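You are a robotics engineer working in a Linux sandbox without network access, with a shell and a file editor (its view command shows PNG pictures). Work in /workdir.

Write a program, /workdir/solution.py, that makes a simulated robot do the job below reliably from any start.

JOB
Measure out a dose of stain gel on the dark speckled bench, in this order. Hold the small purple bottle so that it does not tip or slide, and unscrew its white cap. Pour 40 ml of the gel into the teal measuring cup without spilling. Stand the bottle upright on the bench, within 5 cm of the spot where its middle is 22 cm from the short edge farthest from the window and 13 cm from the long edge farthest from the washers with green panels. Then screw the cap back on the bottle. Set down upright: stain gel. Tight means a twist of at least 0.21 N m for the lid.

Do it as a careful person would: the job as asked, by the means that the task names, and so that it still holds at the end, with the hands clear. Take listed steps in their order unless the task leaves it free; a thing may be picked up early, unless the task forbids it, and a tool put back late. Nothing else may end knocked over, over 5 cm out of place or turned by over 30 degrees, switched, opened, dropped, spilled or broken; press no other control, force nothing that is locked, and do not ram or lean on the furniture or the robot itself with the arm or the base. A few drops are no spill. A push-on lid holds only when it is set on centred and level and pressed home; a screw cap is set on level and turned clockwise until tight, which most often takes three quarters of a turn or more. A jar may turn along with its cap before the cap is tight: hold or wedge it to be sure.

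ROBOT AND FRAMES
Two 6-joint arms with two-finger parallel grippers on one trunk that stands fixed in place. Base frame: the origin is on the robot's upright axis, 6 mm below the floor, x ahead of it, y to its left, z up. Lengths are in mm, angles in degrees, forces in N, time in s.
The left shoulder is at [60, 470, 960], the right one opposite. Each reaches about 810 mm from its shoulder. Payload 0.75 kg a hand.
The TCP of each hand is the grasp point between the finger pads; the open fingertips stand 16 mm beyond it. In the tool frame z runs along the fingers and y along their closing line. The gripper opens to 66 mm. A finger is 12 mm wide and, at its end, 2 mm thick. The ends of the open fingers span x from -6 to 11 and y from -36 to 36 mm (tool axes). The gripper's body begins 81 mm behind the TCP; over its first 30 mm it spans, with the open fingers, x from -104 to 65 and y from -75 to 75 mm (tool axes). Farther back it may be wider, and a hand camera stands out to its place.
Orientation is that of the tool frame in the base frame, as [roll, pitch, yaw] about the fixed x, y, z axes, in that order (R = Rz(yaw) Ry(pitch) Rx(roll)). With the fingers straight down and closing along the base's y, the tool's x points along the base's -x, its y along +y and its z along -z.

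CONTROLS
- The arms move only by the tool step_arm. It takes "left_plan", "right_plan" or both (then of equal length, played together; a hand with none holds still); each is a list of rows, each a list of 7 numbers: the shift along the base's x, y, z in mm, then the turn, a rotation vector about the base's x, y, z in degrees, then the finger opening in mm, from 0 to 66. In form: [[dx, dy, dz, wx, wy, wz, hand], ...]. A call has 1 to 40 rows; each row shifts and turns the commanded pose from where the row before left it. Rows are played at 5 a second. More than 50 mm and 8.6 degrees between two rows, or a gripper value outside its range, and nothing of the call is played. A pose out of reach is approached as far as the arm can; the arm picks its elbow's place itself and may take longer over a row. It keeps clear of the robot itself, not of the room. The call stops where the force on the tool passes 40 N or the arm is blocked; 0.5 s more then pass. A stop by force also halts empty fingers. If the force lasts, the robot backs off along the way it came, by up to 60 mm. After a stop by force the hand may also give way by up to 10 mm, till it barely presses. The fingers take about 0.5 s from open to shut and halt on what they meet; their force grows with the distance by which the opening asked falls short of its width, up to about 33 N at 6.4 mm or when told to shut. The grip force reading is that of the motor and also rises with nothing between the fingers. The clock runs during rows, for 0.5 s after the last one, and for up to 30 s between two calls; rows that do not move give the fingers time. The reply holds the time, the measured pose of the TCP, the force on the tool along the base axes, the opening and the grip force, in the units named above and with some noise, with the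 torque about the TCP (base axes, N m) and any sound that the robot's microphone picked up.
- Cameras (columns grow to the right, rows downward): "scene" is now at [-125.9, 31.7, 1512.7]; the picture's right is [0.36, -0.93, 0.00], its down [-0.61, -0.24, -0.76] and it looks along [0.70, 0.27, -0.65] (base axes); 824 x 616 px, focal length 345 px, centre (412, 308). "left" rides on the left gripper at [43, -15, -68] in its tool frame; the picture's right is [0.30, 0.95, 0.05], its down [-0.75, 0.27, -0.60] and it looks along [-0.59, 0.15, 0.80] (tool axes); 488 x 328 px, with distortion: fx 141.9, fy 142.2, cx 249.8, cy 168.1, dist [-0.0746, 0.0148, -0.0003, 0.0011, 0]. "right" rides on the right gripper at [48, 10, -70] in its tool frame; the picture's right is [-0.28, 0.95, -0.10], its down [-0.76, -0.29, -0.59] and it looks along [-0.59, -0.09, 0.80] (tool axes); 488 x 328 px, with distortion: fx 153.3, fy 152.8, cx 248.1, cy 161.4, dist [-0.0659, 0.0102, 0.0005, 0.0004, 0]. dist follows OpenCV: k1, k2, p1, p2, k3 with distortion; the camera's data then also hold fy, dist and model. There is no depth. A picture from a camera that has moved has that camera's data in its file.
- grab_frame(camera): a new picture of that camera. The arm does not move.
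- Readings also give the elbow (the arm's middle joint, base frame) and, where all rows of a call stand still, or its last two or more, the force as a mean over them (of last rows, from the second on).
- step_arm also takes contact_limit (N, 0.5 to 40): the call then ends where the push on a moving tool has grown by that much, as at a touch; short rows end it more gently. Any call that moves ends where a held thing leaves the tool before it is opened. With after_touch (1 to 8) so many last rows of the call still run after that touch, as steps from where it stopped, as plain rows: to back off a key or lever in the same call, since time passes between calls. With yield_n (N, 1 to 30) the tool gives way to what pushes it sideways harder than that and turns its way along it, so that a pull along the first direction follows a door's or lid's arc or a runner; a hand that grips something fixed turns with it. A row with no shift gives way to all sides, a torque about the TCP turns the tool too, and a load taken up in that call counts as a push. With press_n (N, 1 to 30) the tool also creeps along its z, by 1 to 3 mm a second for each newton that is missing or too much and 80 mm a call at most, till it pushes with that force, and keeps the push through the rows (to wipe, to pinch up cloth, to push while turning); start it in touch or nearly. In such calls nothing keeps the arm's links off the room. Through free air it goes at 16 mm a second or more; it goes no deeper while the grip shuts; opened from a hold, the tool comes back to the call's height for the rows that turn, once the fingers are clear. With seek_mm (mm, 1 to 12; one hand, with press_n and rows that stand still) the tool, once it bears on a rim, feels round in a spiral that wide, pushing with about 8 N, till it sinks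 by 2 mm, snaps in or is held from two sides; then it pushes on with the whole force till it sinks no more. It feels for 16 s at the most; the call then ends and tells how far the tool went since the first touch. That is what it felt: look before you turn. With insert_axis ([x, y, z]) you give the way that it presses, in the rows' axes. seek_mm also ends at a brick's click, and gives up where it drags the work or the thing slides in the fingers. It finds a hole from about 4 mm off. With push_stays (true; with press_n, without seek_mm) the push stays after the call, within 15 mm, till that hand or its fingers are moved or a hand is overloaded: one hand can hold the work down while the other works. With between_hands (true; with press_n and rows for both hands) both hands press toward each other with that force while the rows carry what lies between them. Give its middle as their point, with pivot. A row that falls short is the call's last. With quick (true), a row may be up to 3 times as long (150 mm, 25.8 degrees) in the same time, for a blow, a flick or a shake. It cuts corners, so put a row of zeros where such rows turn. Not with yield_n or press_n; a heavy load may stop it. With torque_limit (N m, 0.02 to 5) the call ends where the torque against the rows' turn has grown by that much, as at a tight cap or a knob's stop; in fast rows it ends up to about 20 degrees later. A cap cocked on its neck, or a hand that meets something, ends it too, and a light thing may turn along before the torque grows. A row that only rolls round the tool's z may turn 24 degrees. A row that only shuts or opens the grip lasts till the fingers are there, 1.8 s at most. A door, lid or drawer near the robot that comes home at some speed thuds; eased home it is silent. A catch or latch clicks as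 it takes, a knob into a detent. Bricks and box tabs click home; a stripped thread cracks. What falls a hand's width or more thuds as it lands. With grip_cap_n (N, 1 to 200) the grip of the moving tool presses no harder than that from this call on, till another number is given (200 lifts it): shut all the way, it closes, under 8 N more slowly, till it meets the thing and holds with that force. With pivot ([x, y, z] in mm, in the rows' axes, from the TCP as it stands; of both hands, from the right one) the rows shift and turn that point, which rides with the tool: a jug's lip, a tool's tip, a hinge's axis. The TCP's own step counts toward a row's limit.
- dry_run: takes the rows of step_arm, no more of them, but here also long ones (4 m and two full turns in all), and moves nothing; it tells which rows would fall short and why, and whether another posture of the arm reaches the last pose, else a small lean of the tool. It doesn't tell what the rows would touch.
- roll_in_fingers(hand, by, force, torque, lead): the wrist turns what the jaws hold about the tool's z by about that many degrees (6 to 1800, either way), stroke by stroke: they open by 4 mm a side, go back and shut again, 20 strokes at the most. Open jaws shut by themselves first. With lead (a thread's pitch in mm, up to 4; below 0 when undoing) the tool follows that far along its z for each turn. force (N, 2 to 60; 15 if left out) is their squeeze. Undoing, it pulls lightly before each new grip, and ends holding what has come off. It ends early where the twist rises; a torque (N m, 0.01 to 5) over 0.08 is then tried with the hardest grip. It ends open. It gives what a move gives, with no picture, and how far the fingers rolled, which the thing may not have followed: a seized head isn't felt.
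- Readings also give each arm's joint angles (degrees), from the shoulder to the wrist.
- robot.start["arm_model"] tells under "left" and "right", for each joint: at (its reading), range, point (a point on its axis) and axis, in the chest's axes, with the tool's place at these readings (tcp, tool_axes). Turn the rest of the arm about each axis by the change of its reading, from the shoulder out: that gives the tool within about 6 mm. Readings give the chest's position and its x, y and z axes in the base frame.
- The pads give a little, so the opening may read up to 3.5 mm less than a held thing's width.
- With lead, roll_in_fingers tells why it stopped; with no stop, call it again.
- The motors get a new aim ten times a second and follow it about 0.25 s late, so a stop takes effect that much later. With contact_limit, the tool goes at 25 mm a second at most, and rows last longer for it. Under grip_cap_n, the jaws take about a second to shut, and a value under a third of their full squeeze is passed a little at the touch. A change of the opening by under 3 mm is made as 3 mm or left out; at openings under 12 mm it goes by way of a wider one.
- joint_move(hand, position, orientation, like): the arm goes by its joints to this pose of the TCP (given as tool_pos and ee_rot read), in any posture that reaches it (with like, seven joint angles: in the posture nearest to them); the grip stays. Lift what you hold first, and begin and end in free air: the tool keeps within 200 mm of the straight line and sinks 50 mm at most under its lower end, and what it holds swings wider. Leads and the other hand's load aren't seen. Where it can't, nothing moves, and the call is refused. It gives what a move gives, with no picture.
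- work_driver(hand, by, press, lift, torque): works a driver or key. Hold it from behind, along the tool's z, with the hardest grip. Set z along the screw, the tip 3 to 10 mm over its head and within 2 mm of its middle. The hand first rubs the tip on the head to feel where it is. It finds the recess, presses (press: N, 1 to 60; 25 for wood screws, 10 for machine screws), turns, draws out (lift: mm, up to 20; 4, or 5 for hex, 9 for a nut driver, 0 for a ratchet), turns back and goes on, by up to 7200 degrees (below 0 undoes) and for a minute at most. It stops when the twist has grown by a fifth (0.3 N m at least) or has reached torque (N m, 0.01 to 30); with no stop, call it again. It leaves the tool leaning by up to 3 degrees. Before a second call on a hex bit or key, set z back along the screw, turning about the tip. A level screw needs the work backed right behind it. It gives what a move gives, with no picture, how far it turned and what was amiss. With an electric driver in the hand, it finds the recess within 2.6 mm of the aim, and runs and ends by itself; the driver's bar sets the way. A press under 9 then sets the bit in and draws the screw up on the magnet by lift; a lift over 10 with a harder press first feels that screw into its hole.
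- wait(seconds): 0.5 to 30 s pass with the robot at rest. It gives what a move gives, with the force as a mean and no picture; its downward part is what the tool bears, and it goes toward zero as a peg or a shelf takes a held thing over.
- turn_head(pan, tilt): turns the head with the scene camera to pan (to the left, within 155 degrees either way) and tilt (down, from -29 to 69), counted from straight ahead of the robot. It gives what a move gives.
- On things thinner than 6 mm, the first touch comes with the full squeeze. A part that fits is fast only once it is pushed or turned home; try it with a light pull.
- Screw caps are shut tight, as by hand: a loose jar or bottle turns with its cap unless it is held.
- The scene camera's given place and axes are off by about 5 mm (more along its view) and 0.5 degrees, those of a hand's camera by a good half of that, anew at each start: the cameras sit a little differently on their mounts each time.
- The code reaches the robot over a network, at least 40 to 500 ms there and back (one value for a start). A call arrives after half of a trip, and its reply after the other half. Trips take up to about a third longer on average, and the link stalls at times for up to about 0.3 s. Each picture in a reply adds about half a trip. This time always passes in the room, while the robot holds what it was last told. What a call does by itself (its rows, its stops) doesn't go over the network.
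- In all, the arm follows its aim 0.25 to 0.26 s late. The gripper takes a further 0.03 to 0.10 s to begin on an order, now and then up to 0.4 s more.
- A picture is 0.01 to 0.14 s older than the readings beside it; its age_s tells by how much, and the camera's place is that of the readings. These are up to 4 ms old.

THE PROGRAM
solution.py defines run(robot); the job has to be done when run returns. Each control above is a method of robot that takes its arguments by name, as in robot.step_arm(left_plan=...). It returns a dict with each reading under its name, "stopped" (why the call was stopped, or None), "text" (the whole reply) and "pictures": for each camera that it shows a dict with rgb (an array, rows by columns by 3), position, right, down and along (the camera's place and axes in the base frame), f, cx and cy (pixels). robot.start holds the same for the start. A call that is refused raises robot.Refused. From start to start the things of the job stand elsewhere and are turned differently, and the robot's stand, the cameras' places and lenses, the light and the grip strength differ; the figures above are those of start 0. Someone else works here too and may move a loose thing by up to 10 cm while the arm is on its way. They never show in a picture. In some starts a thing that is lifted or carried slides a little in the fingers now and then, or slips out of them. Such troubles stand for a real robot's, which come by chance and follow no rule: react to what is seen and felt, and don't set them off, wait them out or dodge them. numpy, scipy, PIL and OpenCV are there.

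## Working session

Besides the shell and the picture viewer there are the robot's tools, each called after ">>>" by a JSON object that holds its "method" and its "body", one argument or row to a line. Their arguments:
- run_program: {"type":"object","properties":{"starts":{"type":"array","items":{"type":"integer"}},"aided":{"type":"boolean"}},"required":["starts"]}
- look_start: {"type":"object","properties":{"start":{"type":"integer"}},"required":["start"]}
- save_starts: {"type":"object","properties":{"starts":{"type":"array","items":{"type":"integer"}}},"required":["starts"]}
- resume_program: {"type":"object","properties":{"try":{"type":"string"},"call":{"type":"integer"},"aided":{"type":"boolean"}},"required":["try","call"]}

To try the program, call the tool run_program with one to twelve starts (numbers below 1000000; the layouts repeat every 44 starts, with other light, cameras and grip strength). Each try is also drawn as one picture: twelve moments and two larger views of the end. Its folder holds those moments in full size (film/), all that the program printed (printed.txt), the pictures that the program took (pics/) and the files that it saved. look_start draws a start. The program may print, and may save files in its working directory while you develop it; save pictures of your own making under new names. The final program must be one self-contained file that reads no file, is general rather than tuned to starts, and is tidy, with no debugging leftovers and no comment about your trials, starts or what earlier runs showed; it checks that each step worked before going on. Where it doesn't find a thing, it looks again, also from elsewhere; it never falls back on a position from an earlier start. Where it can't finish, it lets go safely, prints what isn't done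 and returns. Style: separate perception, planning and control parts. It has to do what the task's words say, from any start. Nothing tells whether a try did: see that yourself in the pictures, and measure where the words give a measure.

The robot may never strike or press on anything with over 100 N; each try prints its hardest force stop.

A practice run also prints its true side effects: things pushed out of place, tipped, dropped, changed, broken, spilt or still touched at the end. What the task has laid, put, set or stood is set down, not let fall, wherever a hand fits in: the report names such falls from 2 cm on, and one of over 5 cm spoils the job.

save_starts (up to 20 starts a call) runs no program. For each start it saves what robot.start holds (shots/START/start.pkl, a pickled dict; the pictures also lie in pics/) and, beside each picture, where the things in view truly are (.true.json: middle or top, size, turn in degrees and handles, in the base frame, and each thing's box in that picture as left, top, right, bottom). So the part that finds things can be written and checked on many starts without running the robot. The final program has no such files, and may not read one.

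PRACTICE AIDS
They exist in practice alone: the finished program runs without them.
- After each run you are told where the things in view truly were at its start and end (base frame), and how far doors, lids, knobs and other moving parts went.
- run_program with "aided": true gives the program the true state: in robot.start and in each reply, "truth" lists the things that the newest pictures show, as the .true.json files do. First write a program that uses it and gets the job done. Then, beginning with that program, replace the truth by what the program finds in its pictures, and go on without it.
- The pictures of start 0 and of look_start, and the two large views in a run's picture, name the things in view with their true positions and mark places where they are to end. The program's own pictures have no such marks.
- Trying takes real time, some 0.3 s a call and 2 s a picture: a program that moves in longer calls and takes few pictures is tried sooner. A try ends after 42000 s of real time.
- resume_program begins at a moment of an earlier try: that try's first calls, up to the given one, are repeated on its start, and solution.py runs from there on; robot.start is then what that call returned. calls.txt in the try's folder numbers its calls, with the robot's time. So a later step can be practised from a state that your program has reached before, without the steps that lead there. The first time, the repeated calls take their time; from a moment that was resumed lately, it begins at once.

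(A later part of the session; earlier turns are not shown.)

View /tmp/a.png

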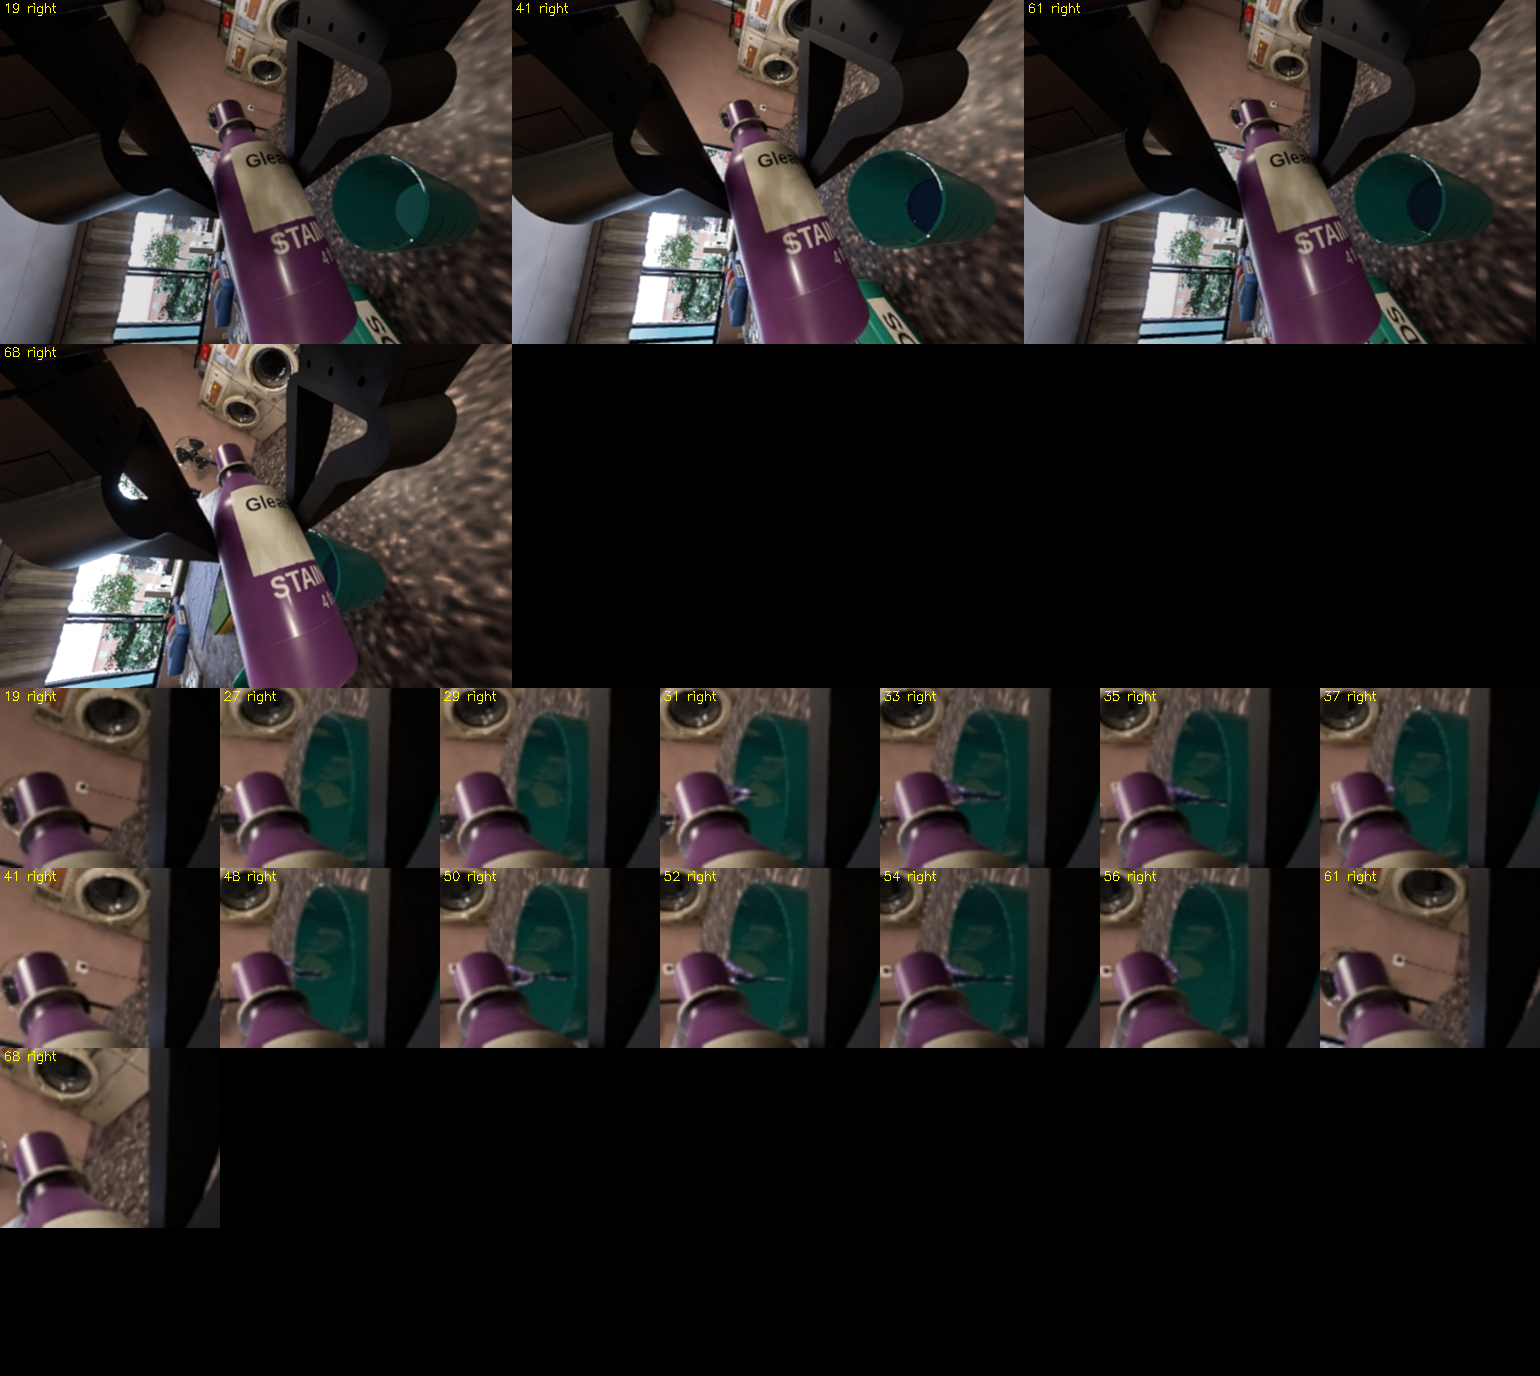

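```bash
cd /workdir && ls -la . src dev runs && cat src/0_geometry.py src/1_perception.py
```

```text
.:
total 68
drwxr-xr-x  8 agent agent  4096 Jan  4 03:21 .
drwxr-xr-x 22 root  root   4096 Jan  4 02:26 ..
drwxr-xr-x  2 agent agent  4096 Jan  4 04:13 dev
drwxr-xr-x  2 agent agent  4096 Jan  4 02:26 pics
drwxr-xr-x 15 agent agent  4096 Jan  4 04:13 runs
drwxr-xr-x 46 agent agent  4096 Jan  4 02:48 shots
-rw-r--r--  1 agent agent 36593 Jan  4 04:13 solution.py
drwxr-xr-x  2 agent agent  4096 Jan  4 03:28 src
drwxr-xr-x  3 agent agent  4096 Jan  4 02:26 start0

dev:
total 152
drwxr-xr-x 2 agent agent 4096 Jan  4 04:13 .
drwxr-xr-x 8 agent agent 4096 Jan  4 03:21 ..
-rw-r--r-- 1 agent agent 1447 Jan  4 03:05 a1.py
-rw-r--r-- 1 agent agent  736 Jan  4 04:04 a10.py
-rw-r--r-- 1 agent agent  880 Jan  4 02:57 a2.py
-rw-r--r-- 1 agent agent 1676 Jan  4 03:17 a4.py
-rw-r--r-- 1 agent agent 1511 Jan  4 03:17 a5.py
-rw-r--r-- 1 agent agent 1156 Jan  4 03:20 a6.py
-rw-r--r-- 1 agent agent 2366 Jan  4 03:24 a7.py
-rw-r--r-- 1 agent agent  707 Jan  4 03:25 a8.py
-rw-r--r-- 1 agent agent  732 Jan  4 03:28 a9.py
-rw-r--r-- 1 agent agent 2157 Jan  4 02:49 base0.py
-rw-r--r-- 1 agent agent 5611 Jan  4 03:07 base1.py
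-rw-r--r-- 1 agent agent 2215 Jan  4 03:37 dbg.py
-rw-r--r-- 1 agent agent 2135 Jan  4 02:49 e1.py
-rw-r--r-- 1 agent agent  911 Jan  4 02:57 e2.py
-rw-r--r-- 1 agent agent 1415 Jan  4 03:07 e3.py
-rw-r--r-- 1 agent agent 1067 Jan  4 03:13 e4.py
-rw-r--r-- 1 agent agent 3439 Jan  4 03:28 e5.py
-rw-r--r-- 1 agent agent 1987 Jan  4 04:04 e6.py
-rw-r--r-- 1 agent agent 3963 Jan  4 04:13 e7.py
-rw-r--r-- 1 agent agent 1078 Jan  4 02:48 layouts.py
-rw-r--r-- 1 agent agent 1281 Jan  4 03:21 lib.py
-rwxr-xr-x 1 agent agent  201 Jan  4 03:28 mk.sh
-rw-r--r-- 1 agent agent 1287 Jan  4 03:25 mkset.py
-rw-r--r-- 1 agent agent  737 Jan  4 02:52 mont.py
-rw-r--r-- 1 agent agent 1413 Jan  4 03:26 prof.py
-rw-r--r-- 1 agent agent  895 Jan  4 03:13 rect.py
-rwxr-xr-x 1 agent agent  210 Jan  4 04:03 sh.sh
-rw-r--r-- 1 agent agent 5730 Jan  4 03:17 sil.py
-rw-r--r-- 1 agent agent 1121 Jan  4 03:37 st9.py
-rw-r--r-- 1 agent agent 1147 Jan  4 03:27 t_fit.py
-rw-r--r-- 1 agent agent  765 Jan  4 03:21 t_scene.py
-rw-r--r-- 1 agent agent 1421 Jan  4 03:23 t_survey.py
-rw-r--r-- 1 agent agent 2088 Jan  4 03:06 vp.py
-rw-r--r-- 1 agent agent  652 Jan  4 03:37 vw.py

runs:
total 60
drwxr-xr-x 15 agent agent 4096 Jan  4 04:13 .
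drwxr-xr-x  8 agent agent 4096 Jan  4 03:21 ..
drwxr-xr-x  4 agent agent 4096 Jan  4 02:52 004_start0
drwxr-xr-x  4 agent agent 4096 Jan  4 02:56 005_start0
drwxr-xr-x  4 agent agent 4096 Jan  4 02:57 005_start1
drwxr-xr-x  4 agent agent 4096 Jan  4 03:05 006_start0
drwxr-xr-x  4 agent agent 4096 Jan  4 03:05 006_start1
drwxr-xr-x  4 agent agent 4096 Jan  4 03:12 007_start0
drwxr-xr-x  4 agent agent 4096 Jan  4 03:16 008_start0
drwxr-xr-x  4 agent agent 4096 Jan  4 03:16 008_start26
drwxr-xr-x  4 agent agent 4096 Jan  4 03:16 008_start6
drwxr-xr-x  4 agent agent 4096 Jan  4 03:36 009_start0
drwxr-xr-x  4 agent agent 4096 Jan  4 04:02 010_start0
drwxr-xr-x  4 agent agent 4096 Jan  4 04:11 011_start0
drwxr-xr-x  4 agent agent 4096 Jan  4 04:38 012_start0

src:
total 40
drwxr-xr-x 2 agent agent  4096 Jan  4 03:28 .
drwxr-xr-x 8 agent agent  4096 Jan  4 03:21 ..
-rw-r--r-- 1 agent agent  3748 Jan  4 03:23 0_geometry.py
-rw-r--r-- 1 agent agent 16353 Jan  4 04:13 1_perception.py
-rw-r--r-- 1 agent agent  3969 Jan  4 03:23 2_survey.py
-rw-r--r-- 1 agent agent  5224 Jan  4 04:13 4_control.py
import cv2
import numpy as np
from scipy.ndimage import gaussian_filter1d
from scipy.spatial.transform import Rotation

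# =============================================================================
# Geometry and kinematics (mm, degrees, base frame)
# =============================================================================

UP = np.array([0.0, 0.0, 1.0])
HANDS = ("left", "right")
SIDE = {"left": -1.0, "right": 1.0}
SHOULDER = {"left": np.array([60.0, 470.0, 959.8]), "right": np.array([60.0, -470.0, 959.8])}
UPPER_ARM, FOREARM, HAND_LENGTH, ELBOW_CRANK = 305.8, 300.0, 199.7, 11.23
BENCH_HEIGHT = 880.0  # only where the search for the true height begins


def norm(v):
    return np.linalg.norm(v, axis=-1)


def unit(v):
    return v / np.maximum(norm(v), 1e-12)[..., None]


def flat(v):
    return v * [1.0, 1.0, 0.0]


def wrap(angle):
    return (angle + 180.0) % 360.0 - 180.0


def bearing(v):
    return np.degrees(np.arctan2(v[..., 1], v[..., 0]))


def angle_between(a, b):
    return np.degrees(np.arccos(np.clip(unit(a) @ unit(b), -1.0, 1.0)))


def turn(vector):
    """Rotation matrix of a rotation vector."""
    return cv2.Rodrigues(np.radians(np.asarray(vector, float)))[0]


def turn_vector(matrix):
    """Rotation vector of a rotation matrix."""
    return Rotation.from_matrix(matrix).as_rotvec(degrees=True)


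def about_y(angle):
    return turn([0.0, angle, 0.0])


def about_z(angle):
    return turn([0.0, 0.0, angle])


def turn_onto(a, b):
    """Smallest rotation that takes direction a to direction b."""
    return turn(unit(np.cross(a, b)) * angle_between(a, b))


def side_grip(heading, pitch, roll=0.0):
    """Tool axes with the fingers along a heading and pitched below the horizontal."""
    return about_z(heading) @ about_y(90.0 + pitch) @ about_z(roll)


def forward(hand, q):
    """TCP and tool axes at six joint angles."""
    axes = about_z(q[0])
    elbow = SHOULDER[hand] + UPPER_ARM * (axes @ about_y(q[1] + ELBOW_CRANK))[:, 2]
    axes = axes @ about_y(q[1] + q[2])
    wrist = elbow + FOREARM * axes[:, 2]
    axes = axes @ about_z(q[3]) @ about_y(q[4]) @ about_z(q[5])
    return wrist + HAND_LENGTH * axes[:, 2], axes


def wrist_offset(hand, tcp, axes):
    return tcp - HAND_LENGTH * axes[:, 2] - SHOULDER[hand]


def inverse(hand, tcp, axes, near=None):
    """Joint angles for a tool pose: with the wrist bent up, or else closest to `near`."""
    wrist = wrist_offset(hand, tcp, axes)
    span = min(norm(wrist), UPPER_ARM + FOREARM - 0.01)
    slope = angle_between(wrist, UP)
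    excess = UPPER_ARM ** 2 - FOREARM ** 2
    upper = slope - np.degrees(np.arccos((span ** 2 + excess) / (2 * UPPER_ARM * span)))
    lower = slope + np.degrees(np.arccos((span ** 2 - excess) / (2 * FOREARM * span)))
    arm = [bearing(wrist), upper - ELBOW_CRANK, lower - upper + ELBOW_CRANK]
    rest = (about_z(arm[0]) @ about_y(lower)).T @ axes
    twist, bend = bearing(rest[:, 2]), angle_between(rest[:, 2], UP)
    roll = np.degrees(np.arctan2(rest[2, 1], -rest[2, 0]))
    bent_up = np.array(arm + [wrap(twist + 180.0), -bend, wrap(roll + 180.0)])
    if near is None:
        return bent_up
    return min(bent_up, np.array(arm + [twist, bend, roll]), key=lambda q: np.abs(q - near).sum())


def read_pose(reading, hand):
    axes = Rotation.from_euler("xyz", reading[hand + "_ee_rot"], degrees=True).as_matrix()
    return np.array(reading[hand + "_tool_pos"], float), axes


def read_joints(reading, hand):
    """Motor angles, refined by the tool's pose, which is reported more finely."""
    mirror = np.array([SIDE[hand], 1, 1, SIDE[hand], 1, SIDE[hand]])
    coarse = np.delete(reading[hand + "_joint angles"], 2) * mirror
    return inverse(hand, *read_pose(reading, hand), coarse)




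# =============================================================================
# Perception
# =============================================================================


class View:
    """A picture with its camera; `axes` and `origin` take camera to base coordinates."""

    def __init__(self, name, picture, reading):
        self.name, self.rgb = name, np.ascontiguousarray(picture["rgb"], np.uint8)
        self.smooth = cv2.GaussianBlur(self.rgb.astype(np.float32), (0, 0), 0.7)
        self.focal = np.array([picture["f"], picture.get("fy", picture["f"])])
        self.centre = np.array([picture["cx"], picture["cy"]]) - 0.5
        self.distortion = np.array(picture.get("dist", np.zeros(5)))[:4]
        u, _, vt = np.linalg.svd(np.array([picture["right"], picture["down"], picture["along"]]).T)
        self.origin, self.axes = np.array(picture["position"], float), u @ vt
        self.joints, self.mount = None, (self.origin, self.axes)
        if name in HANDS:
            tcp, axes = read_pose(reading, name)
            self.joints = read_joints(reading, name)
            self.mount = (axes.T @ (self.origin - tcp), axes.T @ self.axes)

    def _lens(self, x, y):
        k1, k2, p1, p2 = self.distortion
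        r2 = x * x + y * y
        return (1 + k1 * r2 + k2 * r2 * r2,
                2 * p1 * x * y + p2 * (r2 + 2 * x * x),
                p1 * (r2 + 2 * y * y) + 2 * p2 * x * y)

    def project(self, points):
        local = (points - self.origin) @ self.axes
        depth = np.maximum(local[..., 2], 0.05 * np.abs(local).max(-1) + 1e-9)
        x, y = local[..., 0] / depth, local[..., 1] / depth
        gain, dx, dy = self._lens(x, y)
        return np.stack([x * gain + dx, y * gain + dy], -1) * self.focal + self.centre

    def rays(self, pixels):
        seen = (np.asarray(pixels, float) - self.centre) / self.focal
        x, y = seen[..., 0], seen[..., 1]
        for _ in range(20 if self.distortion.any() else 0):
            gain, dx, dy = self._lens(x, y)
            x, y = (seen[..., 0] - dx) / gain, (seen[..., 1] - dy) / gain
        return unit(np.stack([x, y, np.ones_like(x)], -1)) @ self.axes.T

    def shows(self, pixels, margin=3):
        size = np.array(self.rgb.shape[1::-1])
        return ((pixels > margin) & (pixels < size - 1 - margin)).all(-1)

    def lines(self):
        """Straight edges: normals of their planes of sight (camera axes) and angular noise."""
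        grey = cv2.cvtColor(self.rgb, cv2.COLOR_RGB2GRAY)
        grey = (255 * (grey / 255.0) ** 0.6).astype(np.uint8)
        found = cv2.createLineSegmentDetector(cv2.LSD_REFINE_STD, 1.0).detect(grey)[0]
        ends = np.zeros((0, 2, 2)) if found is None else found.reshape(-1, 2, 2)
        ends = ends[norm(ends[:, 0] - ends[:, 1]) > 12]
        normals = unit(np.cross(self.rays(ends[:, 0]), self.rays(ends[:, 1]))) @ self.axes
        return normals, np.hypot(0.45 / norm(ends[:, 0] - ends[:, 1]), 0.004)


def sample(image, pixels):
    """Bilinear samples at an array of pixels; zero outside the picture."""
    where = np.clip(pixels, -9, 9999).astype(np.float32).reshape(1, -1, 2)
    parts = [cv2.remap(image, where[:, k:k + 30000], None, cv2.INTER_LINEAR)[0]
             for k in range(0, where.shape[1], 30000)]
    return np.concatenate(parts).reshape(pixels.shape[:-1] + image.shape[2:])


def ramp(value, low, high):
    return np.clip((value - low) / (high - low), 0.0, 1.0)


def purple(rgb):
    return ramp((np.minimum(rgb[..., 0], rgb[..., 2]) - rgb[..., 1]) / (rgb.max(-1) + 8), 0.05, 0.22)


def teal(rgb):
    return ramp((np.minimum(rgb[..., 1], rgb[..., 2]) - rgb[..., 0]) / (rgb.max(-1) + 8), 0.12, 0.40)


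def pale(rgb):
    return ramp((rgb.max(-1) - rgb.min(-1)) / (rgb.max(-1) + 8), 0.55, 0.40)


def labelled(rgb):
    return np.maximum(purple(rgb), 0.6 * pale(rgb))


class Lathe:
    """A one-coloured solid of revolution, given as rows of (height, radius)."""

    def __init__(self, profile, colour, ends=(), pitch=3.0):
        self.profile, self.colour, self.ends = np.array(profile, float), colour, ends
        self.heights = np.arange(self.profile[0, 0] + pitch, self.profile[-1, 0] - 1.0, pitch)
        self.radii = self.radius(self.heights)
        self.slopes = self.radius(self.heights + 0.5) - self.radius(self.heights - 0.5)

    def radius(self, height):
        return np.interp(height, *self.profile.T)

    def outline(self, foot, axis, eye, level):
        """Silhouette points and outward normals for an eye about `level` above the foot."""
        height = (eye - foot) @ axis
        toward = eye - foot - height * axis
        near = unit(toward)
        side = np.cross(axis, near)
        cos = np.clip((self.radii - self.slopes * (self.heights - height)) / norm(toward), -0.98, 0.98)
        points, normals = [], []
        for sign in (1, -1):
            out = np.outer(cos, near) + sign * np.outer(np.sqrt(1 - cos * cos), side)
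            points.append(foot + np.outer(self.heights, axis) + self.radii[:, None] * out)
            normals.append(unit(out - np.outer(self.slopes, axis)))
        for sign in self.ends:
            end, radius = self.profile[-1 if sign > 0 else 0]
            angles = np.radians(np.linspace(-62, 62, 12) + 180 * (sign * (level - end) > 0))
            out = np.outer(np.cos(angles), near) + np.outer(np.sin(angles), side)
            points.append(foot + end * axis + radius * out)
            normal = unit(np.cross(np.cross(axis, out), points[-1] - eye))
            normals.append(normal * sign * np.sign(normal @ axis)[:, None])
        return np.vstack(points), np.vstack(normals)

    def edge_weight(self, inner, outer):
        """How well the colours on either side of an edge suit this solid's outline."""
        if self.colour is pale:
            return pale(inner) * np.where(inner.sum(-1) > outer.sum(-1), 1.0, 0.3)
        own = purple if self.colour is labelled else self.colour
        return np.maximum(self.colour(inner), 0.3) * (1 - 0.85 * own(outer))


BASE = Lathe([(0.7, 21.0), (3, 22.0), (38, 22.0)], purple, [-1])
LABEL = Lathe([(36, 22.1), (73, 22.1), (77, 21.3)], labelled)
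CONE = Lathe([(77, 21.3), (80, 20.1), (100, 10.1)], purple, pitch=2.0)
CAP_ON = Lathe([(110, 13.1), (130, 13.1), (131.5, 12.5)], pale, [1], pitch=2.0)
NECK = Lathe([(108, 10.1), (128, 10.1)], purple, [1], pitch=2.0)
CAP_OFF = Lathe([(0, 13.1), (20.5, 13.1), (22, 12.5)], pale, [-1, 1], pitch=2.0)
CUP_WALL = Lathe([(0.5, 26.3), (75, 31.3)], teal, [-1, 1])
SHUT_BOTTLE, OPEN_BOTTLE = (BASE, LABEL, CONE, CAP_ON), (BASE, LABEL, CONE, NECK)
CAP, CUP = (CAP_OFF,), (CUP_WALL,)


class Sighting:
    """A fitted outline: foot point, axis, share of the outline found, covariance of the place."""

    def __init__(self, foot, axis, score, spread):
        self.foot, self.axis, self.score, self.spread = foot, axis, score, spread


def edge_candidates(view, part, points, normals, reach):
    """Edges across a projected outline: pixel, image normal, offsets along it, their weights."""
    pixels = view.project(points)
    along = unit(view.project(points + 0.1 * np.cross(normals, unit(points - view.origin))) - pixels)
    across = along[:, ::-1] * [-1, 1]
    across *= np.sign(((view.project(points + 0.1 * normals) - pixels) * across).sum(1))[:, None]
    steps = np.arange(-reach - 2.5, reach + 2.6, 0.5)
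    grid = pixels[:, None] + steps[:, None] * across[:, None]
    colours = sum(sample(view.smooth, grid + k * along[:, None]) for k in (-1, 0, 1)) / 3
    inner, outer = colours[:, :-10], colours[:, 10:]
    slope = norm(colours[:, 6:-4] - colours[:, 4:-6])
    contrast = (slope / (0.04 * (inner.max(-1) + outer.max(-1)) + 2)) ** 2
    before, after = np.roll(slope, 1, 1), np.roll(slope, -1, 1)
    peak = (slope >= before) & (slope > after) & view.shows(grid[:, 5:-5], 4)
    peak[:, [0, -1]] = False
    fine = 0.25 * (before - after) / np.minimum(before - 2 * slope + after, -1e-6)
    weights = part.edge_weight(inner, outer) * contrast / (1 + contrast) * peak
    return pixels, across, steps[5:-5] + fine * peak, weights


def fit_outline(view, shape, foot, axis=UP, slack=6.0, lean=0.4, pivot=70.0):
    """Fit a shape's silhouette to the picture, within about `slack` mm and `lean` degrees."""
    level = (view.origin - foot) @ axis
    near = unit(view.origin - foot - level * axis)
    side = np.cross(axis, near)
    prior = np.array([slack] * 3 + [lean] * 2)

    def posed(x):
        tilted = turn(x[3] * near + x[4] * side) @ axis
        return foot + x[:3] + pivot * (axis - tilted), tilted

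    def outlines(x):
        return [part.outline(*posed(x), view.origin, level) for part in shape]

    def descend(step, widths):
        for width in np.repeat(widths, 3):
            misses = offsets - (jacobian @ step)[:, None]
            votes = weights * np.exp(-0.5 * (misses / width) ** 2)
            support = votes.sum(1)
            trust = support / (support + 0.15) / width ** 2
            miss = (votes * misses).sum(1) / (support + 1e-9)
            information = jacobian.T @ (jacobian * trust[:, None]) + np.diag(prior ** -2.0)
            pull = jacobian.T @ (trust * miss) - (state + step) / prior ** 2
            step = step + np.linalg.solve(information, pull)
        return support.sum(), step, information

    scale = view.focal[0] / norm(foot + pivot * axis - view.origin)
    state = np.zeros(5)
    stages = [(int(np.clip(2 * slack * scale, 6, 30)), [3, 2.2, 1.6]), (6, [1.6, 1.0]), (4, [0.8, 0.7])]
    for stage, (reach, widths) in enumerate(stages):
        found = [edge_candidates(view, part, *line, reach) for part, line in zip(shape, outlines(state))]
        pixels, across, offsets, weights = (np.concatenate(column) for column in zip(*found))
        moved = [view.project(np.vstack([line[0] for line in outlines(state + 0.1 * d)])) for d in np.eye(5)]
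        jacobian = np.stack([((m - pixels) * across).sum(1) / 0.1 for m in moved], 1)
        starts = np.zeros((1, 5))
        if stage == 0:
            trials = np.random.default_rng(0).normal(size=(2000, 5)) * prior * 0.8
            cells = np.clip(np.round(2 * (trials @ jacobian.T + reach)), 0, weights.shape[1] - 1)
            table = gaussian_filter1d(weights, 4, axis=1, mode="constant")
            merit = table[np.arange(len(pixels)), cells.astype(int)].sum(1)
            starts = np.vstack([starts, trials[np.argsort(-merit)[:6]]])
        total, step, information = max((descend(s, widths) for s in starts), key=lambda fit: fit[0])
        state = state + step
    score = total / max(view.shows(pixels).sum(), 0.3 * len(pixels))
    return Sighting(*posed(state), score, np.linalg.inv(information)[:3, :3])


def best_place(view, shape, feet):
    """Of many foot points, the one where an upright shape covers its colour best, and how well."""
    part = shape[0]
    mask = part.colour(view.smooth).astype(np.float32)
    heights, radii = np.hstack([[p.heights, p.radii] for p in shape if p.colour is part.colour])[:, 1::3]
    spine = feet[:, None] + np.outer(heights, UP)
    likely = sample(mask, view.project(spine)).mean(1) > 0.12
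    if not likely.any():
        return feet[0], 0.0
    feet, spine = feet[likely], spine[likely]
    side = unit(np.cross(UP, view.origin - feet))[:, None] * radii[:, None]

    def cover(*fractions):
        return np.mean([sample(mask, view.project(spine + f * side)).mean(1) for f in fractions], 0)

    merit = cover(-0.75, -0.4, 0, 0.4, 0.75) - cover(-1.3, 1.3)
    near = unit(flat(view.origin - feet))
    top, top_radius = shape[-1].profile[-1]
    beyond = np.stack([feet - 8 * UP + part.radii[0] * near,
                       feet + (top + 8) * UP + top_radius * near * np.sign(feet[:, 2:] + top - view.origin[2])], 1)
    merit -= 0.4 * sample(mask, view.project(beyond)).mean(1)
    if CAP_ON in shape:
        cap = sample(view.smooth, view.project(feet[:, None] + np.outer([116, 122, 128], UP)))
        shoulder = sample(view.smooth, view.project(feet[:, None] + np.outer([84, 90, 96], UP)))
        brighter = ramp(cap[..., 1] / (shoulder[..., 1].mean(1, keepdims=True) + 5), 1.2, 2.5)
        merit += 0.4 * ((pale(cap) * brighter).mean(1) - 0.5)
    return feet[np.argmax(merit)], merit.max()


def lattice(centre, spans, step):
    ticks = [np.arange(-(span // step), span // step + 1) * step for span in spans]
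    return centre + np.stack(np.meshgrid(*ticks, indexing="ij"), -1).reshape(-1, len(spans))


def find_upright(view, shape, around, span, rise=0.0):
    """Look for a standing shape within `span` mm of a foot point and `rise` mm of its height."""
    step = max(3.0, min(span / 12, 6.0))
    foot, merit = best_place(view, shape, lattice(around, [span, span, rise], step))
    if merit < 0.2:
        return None
    sight = foot + 0.7 * shape[-1].profile[-1, 0] * UP - view.origin
    trials = [foot + k * min(0.1 * norm(sight), 12.0) * unit(sight) for k in range(-2, 3)]
    sighting = max((fit_outline(view, shape, trial) for trial in trials), key=lambda s: s.score)
    return sighting if sighting.score > 0.2 else None


def room_alignment(normals, noise, room, trials):
    """The turn that lines up edges' planes of sight with the room's axes, and its covariance."""
    turned = Rotation.from_rotvec(-trials, degrees=True).as_matrix() @ room
    misses = np.abs(np.einsum("ni,tik->tnk", normals, turned)).min(2)
    votes = np.exp(-0.5 * (misses / np.hypot(noise, 0.008)) ** 2) / np.sqrt(noise)
    correction = turn(trials[np.argmax(votes.sum(1))])
    for _ in range(20):
        planes = normals @ correction.T
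        directions = room.T[np.abs(planes @ room).argmin(1)]
        miss = (planes * directions).sum(1)
        trust = noise ** -2.0 / (1 + (miss / noise / 1.5) ** 2) ** 2
        jacobian = np.cross(planes, directions)
        information = jacobian.T @ (jacobian * trust[:, None]) + 100 * np.eye(3)
        correction = turn(-np.degrees(np.linalg.solve(information, jacobian.T @ (trust * miss)))) @ correction
    return correction, np.linalg.inv(information) * np.degrees(1.0) ** 2


def window_heading(view):
    """Heading of the room axis that points at the window, or None if no window is in view."""
    rows, columns = np.nonzero(view.smooth.min(-1) > 185)
    rays = view.rays(np.stack([columns, rows], -1))
    rays = rays[rays[:, 2] > -0.22]
    if len(rays) < 1500:
        return None
    normals, noise = view.lines()
    correction, _ = room_alignment(normals @ view.axes.T, noise, np.eye(3), np.outer(np.arange(-45, 45, 0.5), UP))
    headings = -turn_vector(correction)[2] + np.arange(4) * 90.0
    return wrap(headings[np.argmin(np.abs(wrap(headings - bearing(rays.mean(0)))))])


def find_bench_corner(view, room, height, thing):
    """The speckled top's corner away from the window and the washers, near a thing on the top.

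    `room` has its x axis toward the window and its y axis toward the washers with green panels.
    """
    cell, slab = 3.0, 30.0
    grey = np.log(cv2.cvtColor(view.rgb, cv2.COLOR_RGB2GRAY).astype(np.float32) + 10)
    grey = cv2.GaussianBlur(grey, (0, 0), 0.9)
    xx, yy, xy = (cv2.Sobel(grey, -1, *order, ksize=3) for order in ((2, 0), (0, 2), (1, 1)))
    specks = np.clip(-(xx + yy) / 2 - np.hypot((xx - yy) / 2, xy), 0, 0.15)
    ticks = np.arange(-650.0, 500.0, cell)
    plan = np.stack(np.meshgrid(ticks, ticks, [0.0], indexing="ij"), -1)[:, :, 0]
    origin = flat(thing) + height * UP
    texture = sample(specks, view.project(origin + plan @ room.T))
    sums = cv2.integral(texture)
    i, j = np.meshgrid(*[np.nonzero((ticks > -560) & (ticks < 0))[0]] * 2, indexing="ij")

    def mean(i0, i1, j0, j1):
        total = sums[i + i1, j + j1] - sums[i + i0, j + j1] - sums[i + i1, j + j0] + sums[i + i0, j + j0]
        return total / ((i1 - i0) * (j1 - j0))

    short = sum(mean(0, w, 0, 110) - mean(-w, 0, 0, 110) for w in (5, 20))
    long = sum(mean(0, 110, 0, w) - mean(0, 110, -w, 0) for w in (5, 20))
    best = np.unravel_index(np.argmax(short + long + 2 * np.minimum(short, long)), i.shape)
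    if min(short[best], long[best]) < 0.5 * mean(0, 60, 0, 60)[best]:
        return None
    corner = np.array([ticks[i[best]], ticks[j[best]], 0.0])
    eye = (view.origin - origin) @ room
    corner += flat(np.maximum(corner - eye, 0.0)) * slab / eye[2]  # a visible side is speckled too
    return origin + room @ corner
```

```bash
cd /workdir && cat src/2_survey.py src/4_control.py dev/dbg.py dev/mk.sh
```

```text
class Survey:
    """Joint offsets, camera mounts, room heading and bench height that suit the pictures best."""

    def __init__(self):
        self.slots, self.clues = {}, {}
        self.state, self.guess, self.doubt = np.zeros((3, 0))
        for hand in HANDS:
            self.declare(hand, np.zeros(12), [2.0] * 3 + [0.25] * 3 + [1.5, 1.0, 1.0, 4.0, 2.5, 5.0])
        self.declare("scene", np.zeros(6), [4.0, 4.0, 7.0] + [0.4] * 3)
        self.declare("heading", [0.0], [360.0])
        self.declare("height", [BENCH_HEIGHT], [30.0])

    def declare(self, name, guess, doubt):
        self.slots[name] = len(self.state) + np.arange(len(guess))
        self.state, self.guess = np.append(self.state, guess), np.append(self.guess, guess)
        self.doubt = np.append(self.doubt, doubt)

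    def __getitem__(self, name):
        return self.state[self.slots[name]]

    def __setitem__(self, name, value):
        self.state[self.slots[name]] = value

    @property
    def room(self):
        return about_z(self["heading"][0])

    @property
    def height(self):
        return self["height"][0]

    def offsets(self, hand):
        return self[hand][6:]

    @staticmethod
    def camera(view, errors):
        origin, axes = view.mount
        origin, axes = origin + axes @ errors[:3], axes @ turn(errors[3:6])
        if view.joints is None:
            return origin, axes
        tcp, tool = forward(view.name, view.joints + errors[6:12])
        return tcp + tool @ origin, tool @ axes

    def correct(self, view):
        view.origin, view.axes = self.camera(view, self[view.name])
        return view

    def _note(self, key, names, miss, spread):
        whiten = np.linalg.inv(np.linalg.cholesky(spread))
        self.clues[key] = np.concatenate([self.slots[name] for name in names]), lambda x: whiten @ miss(x)

    def note_lines(self, view, doubt):
        """Use the room's straight edges in a view whose axes are known to about `doubt` degrees."""
        trials = np.random.default_rng(0).normal(size=(int(100 + 20 * doubt ** 3), 3)) * doubt
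        normals, noise = self.correct(view).lines()
        correction, spread = room_alignment(normals @ view.axes.T, noise, self.room, trials)
        seen = self.room.T @ correction @ view.axes

        def miss(x):
            return turn_vector(about_z(x[-1]) @ seen @ self.camera(view, x)[1].T)

        self._note((view, "lines"), [view.name, "heading"], miss, 4 * spread + np.diag([0.3, 0.3, 0.7]) ** 2)

    def note_thing(self, view, name, sighting):
        """Use a sighting of a thing on the bench; sightings under one name are of one place."""
        if name not in self.slots:
            self.declare(name, sighting.foot[:2], [100.0, 100.0])
        seen = (sighting.foot - view.origin) @ view.axes

        def miss(x):
            origin, axes = self.camera(view, x)
            return origin + axes @ seen - x[-3:]

        self._note((view, name), [view.name, name, "height"], miss, 4 * sighting.spread + np.eye(3))

    def solve(self):
        for _ in range(3):
            linear = []
            for index, miss in self.clues.values():
                x = self.state[index]
                now = miss(x)
                slopes = np.zeros((3, len(self.state)))
                slopes[:, index] = np.transpose([(miss(x + d) - now) / 0.01 for d in 0.01 * np.eye(len(x))])
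                linear.append((now, slopes))
            misses, slopes = (np.array(column) for column in zip(*linear))
            step = np.zeros(len(self.state))
            for _ in range(15):
                trust = 1 / (1 + norm(misses + slopes @ step) ** 2 / 6)
                information = np.einsum("c,cki,ckj->ij", trust, slopes, slopes) + np.diag(self.doubt ** -2.0)
                pull = (self.guess - self.state) / self.doubt ** 2 - np.einsum("c,cki,ck->i", trust, slopes, misses)
                step = np.linalg.solve(information, pull)
            self.state = self.state + step


# =============================================================================
# Control
# =============================================================================

PLAY = np.array([0.12, 1.0, 0.35, 0.3, 0.3, 0.2])  # how far friction keeps each joint behind its aim
OPEN = 66.0


def droop(motors):
    """How far the arm's weight bends its joints."""
    return np.array([0.0, 1.4 / 600, 0.0, 0.0, 0.0, 0.0]) * norm(flat(forward("left", motors)[0] - SHOULDER["left"]))


class Trouble(Exception):
    """A step of the job can't be finished."""


class Rig:
    """The robot with its latest reading, its two arms and its calibration."""

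    def __init__(self, robot):
        self.robot, self.survey = robot, Survey()
        self.reading = robot.wait(seconds=0.5)
        self.arms = {hand: Arm(self, hand) for hand in HANDS}

    def call(self, control, **arguments):
        self.reading = getattr(self.robot, control)(**arguments)

    def look(self, camera):
        picture = self.robot.grab_frame(camera=camera)["pictures"][camera]
        return self.survey.correct(View(camera, picture, self.reading))


class Arm:
    """One arm, moved in calibrated poses and aimed ahead by the play of its joints."""

    def __init__(self, rig, hand):
        self.rig, self.hand = rig, hand
        self.aim = self.command = self.motors
        self.lead, self.opening = np.zeros(6), OPEN

    @property
    def motors(self):
        return read_joints(self.rig.reading, self.hand)

    @property
    def offsets(self):
        return self.rig.survey.offsets(self.hand)

    @property
    def pose(self):
        return forward(self.hand, self.motors + self.offsets)

    @property
    def aimed_pose(self):
        return forward(self.hand, self.aim + self.offsets)

    @property
    def width(self):
        return self.rig.reading[self.hand + "_grip_width"]

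    def look(self):
        return self.rig.look(self.hand)

    def take_stock(self):
        """Count further moves from where the arm has got to."""
        motors = self.motors
        self.aim, self.lead = motors, np.clip(self.aim + self.lead - motors, -PLAY, PLAY)

    def rows(self, path):
        rows = []
        for motors in path:
            lead = np.clip(self.lead + 8 * (motors - self.aim), -PLAY, PLAY)
            command = self.command + (motors + lead - droop(motors)) - (self.aim + self.lead - droop(self.aim))
            (tcp, axes), (next_tcp, next_axes) = forward(self.hand, self.command), forward(self.hand, command)
            rows.append([*(next_tcp - tcp), *turn_vector(next_axes @ axes.T), self.opening])
            self.aim, self.lead, self.command = motors, lead, command
        return np.array(rows).tolist()

    def play(self, path, **options):
        for first in range(0, len(path), 40):
            self.rig.call("step_arm", **{self.hand + "_plan": self.rows(path[first:first + 40])}, **options)
            if self.rig.reading["stopped"] or "out of reach" in self.rig.reading["text"]:
                self.aim, self.command = self.motors, self.motors + self.lead - droop(self.motors)
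                return

    def follow(self, poses, **options):
        path = [self.aim]
        for tcp, axes in poses:
            path.append(inverse(self.hand, tcp, axes, path[-1] + self.offsets) - self.offsets)
        self.play(path[1:], **options)

    def line(self, tcp, axes, stride=20.0, swing=5.0, **options):
        """Move straight on from the last aim."""
        start, start_axes = self.aimed_pose
        spin = turn_vector(axes @ start_axes.T)
        count = int(max(norm(tcp - start) / stride, norm(spin) / swing)) + 1
        shares = np.arange(1, count + 1) / count
        self.follow([(start + s * (tcp - start), turn(s * spin) @ start_axes) for s in shares], **options)

    def go(self, tcp, axes, within=1.5, **options):
        """Move through free air until the readings agree with the pose."""
        for _ in range(6):
            self.take_stock()
            self.line(tcp, axes, **options)
            if norm(self.pose[0] - tcp) < within:
                break

    def swing(self, joints, step=6.0):
        """Move all joints evenly to these angles."""
        self.take_stock()
        for count in range(2, 200):
            path = np.linspace(self.aim, joints - self.offsets, count)
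            poses = [forward(self.hand, q) for q in path]
            if all(norm(b[0] - a[0]) < 6 * step and norm(turn_vector(b[1] @ a[1].T)) < step
                   for a, b in zip(poses, poses[1:])):
                break
        self.play(path[1:])

    def jump(self, motors):
        """Change the wrist's posture, which rows can't do."""
        tcp, axes = forward(self.hand, motors)
        side = SIDE[self.hand]
        self.rig.call("joint_move", hand=self.hand, position=tcp.tolist(),
                      orientation=Rotation.from_matrix(axes).as_euler("xyz", degrees=True).tolist(),
                      like=np.insert(motors * [side, 1, 1, side, 1, side], 2, 0.0).tolist())
        self.command, self.aim, self.lead = motors, motors + droop(motors), np.zeros(6)

    def grip(self, opening, **options):
        self.opening = opening
        self.play([self.aim] * 2, **options)


# ---- development only ----
import pickle, time, traceback
np.set_printoptions(precision=1, suppress=True, linewidth=220)
LOG, TRUTH, MOV = [], {}, []
_F = open('dbg.txt', 'w')
def dbg(*a): print(*a, file=_F); _F.flush()
def thing(r, name):
    for x in r.get('truth') or []:
        if x['name'] == name and (name != 'lid' or x['size'][0] < 27): return x
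def _call(self, control, **a):
    r = self.reading = getattr(self.robot, control)(**a); self.n = getattr(self, 'n', 1) + 1
    extra = [l for l in r['text'].split('\n') if not l.startswith(('left_', 'right_', 't:', 'chest', 'head', 'left joints', 'right joints', 'truth'))]
    for h in HANDS:
        if h + '_plan' in a or a.get('hand') == h:
            s = self.arms[h]; p, R = s.pose; p2, R2 = s.aimed_pose
            MOV.append(dict(n=self.n, h=h, rows=len(a.get(h+'_plan', [])), cmd=s.command, aim=s.aim, lead=s.lead, q=s.motors, r={k: x for k, x in r.items() if k not in ('text', 'truth', 'pictures')}))
            dbg(f"  #{self.n} {control[:4]}{len(a.get(h+'_plan', []))} t={r['t']} {h[0]} p={p} e={p-p2} er={turn_vector(R@R2.T)} F={np.array(r[h+'_ft_force'])} M={r[h+'_moment']} w={r[h+'_grip_width']} g={r[h+'_grasp_force']} q={s.motors.round()}", r['stopped'] or '', extra or '')
def _look(self, camera):
    r = self.robot.grab_frame(camera=camera); self.n = getattr(self, 'n', 1) + 1
    v = self.survey.correct(View(camera, r['pictures'][camera], self.reading))
    LOG.append(dict(n=self.n, cam=camera, r=r, rd=self.reading, origin=v.origin, axes=v.axes, poses={h: a.pose for h, a in self.arms.items()}))
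    ts = [t for t in (thing(r, n) for n in ('stain gel bottle', 'lid', 'measuring cup')) if t]
    TRUTH.update({t['name']: t for t in ts})
    dbg(f'  #{self.n} look', camera, *[(t['name'][:3], t['centre'], t['yaw'], t['tilt'], {k: x for k, x in t.items() if k not in ('name', 'centre', 'yaw', 'tilt', 'size', 'box', 'foot_top_z')} or '') for t in ts])
    return v
Rig.call, Rig.look = _call, _look
_run = run
def run(robot):
    try: _run(robot)
    except Exception: dbg(traceback.format_exc()); print(traceback.format_exc()[-600:])
    finally: pickle.dump(LOG, open('log.pkl', 'wb')); pickle.dump(MOV, open('mov.pkl', 'wb'))
#!/bin/sh
# usage: mk.sh experiment.py...   -> solution.py with debugging
cd /workdir && cat src/[0-4]*.py "$@" dev/dbg.py > solution.py && python -c "import ast;ast.parse(open('solution.py').read())"
```

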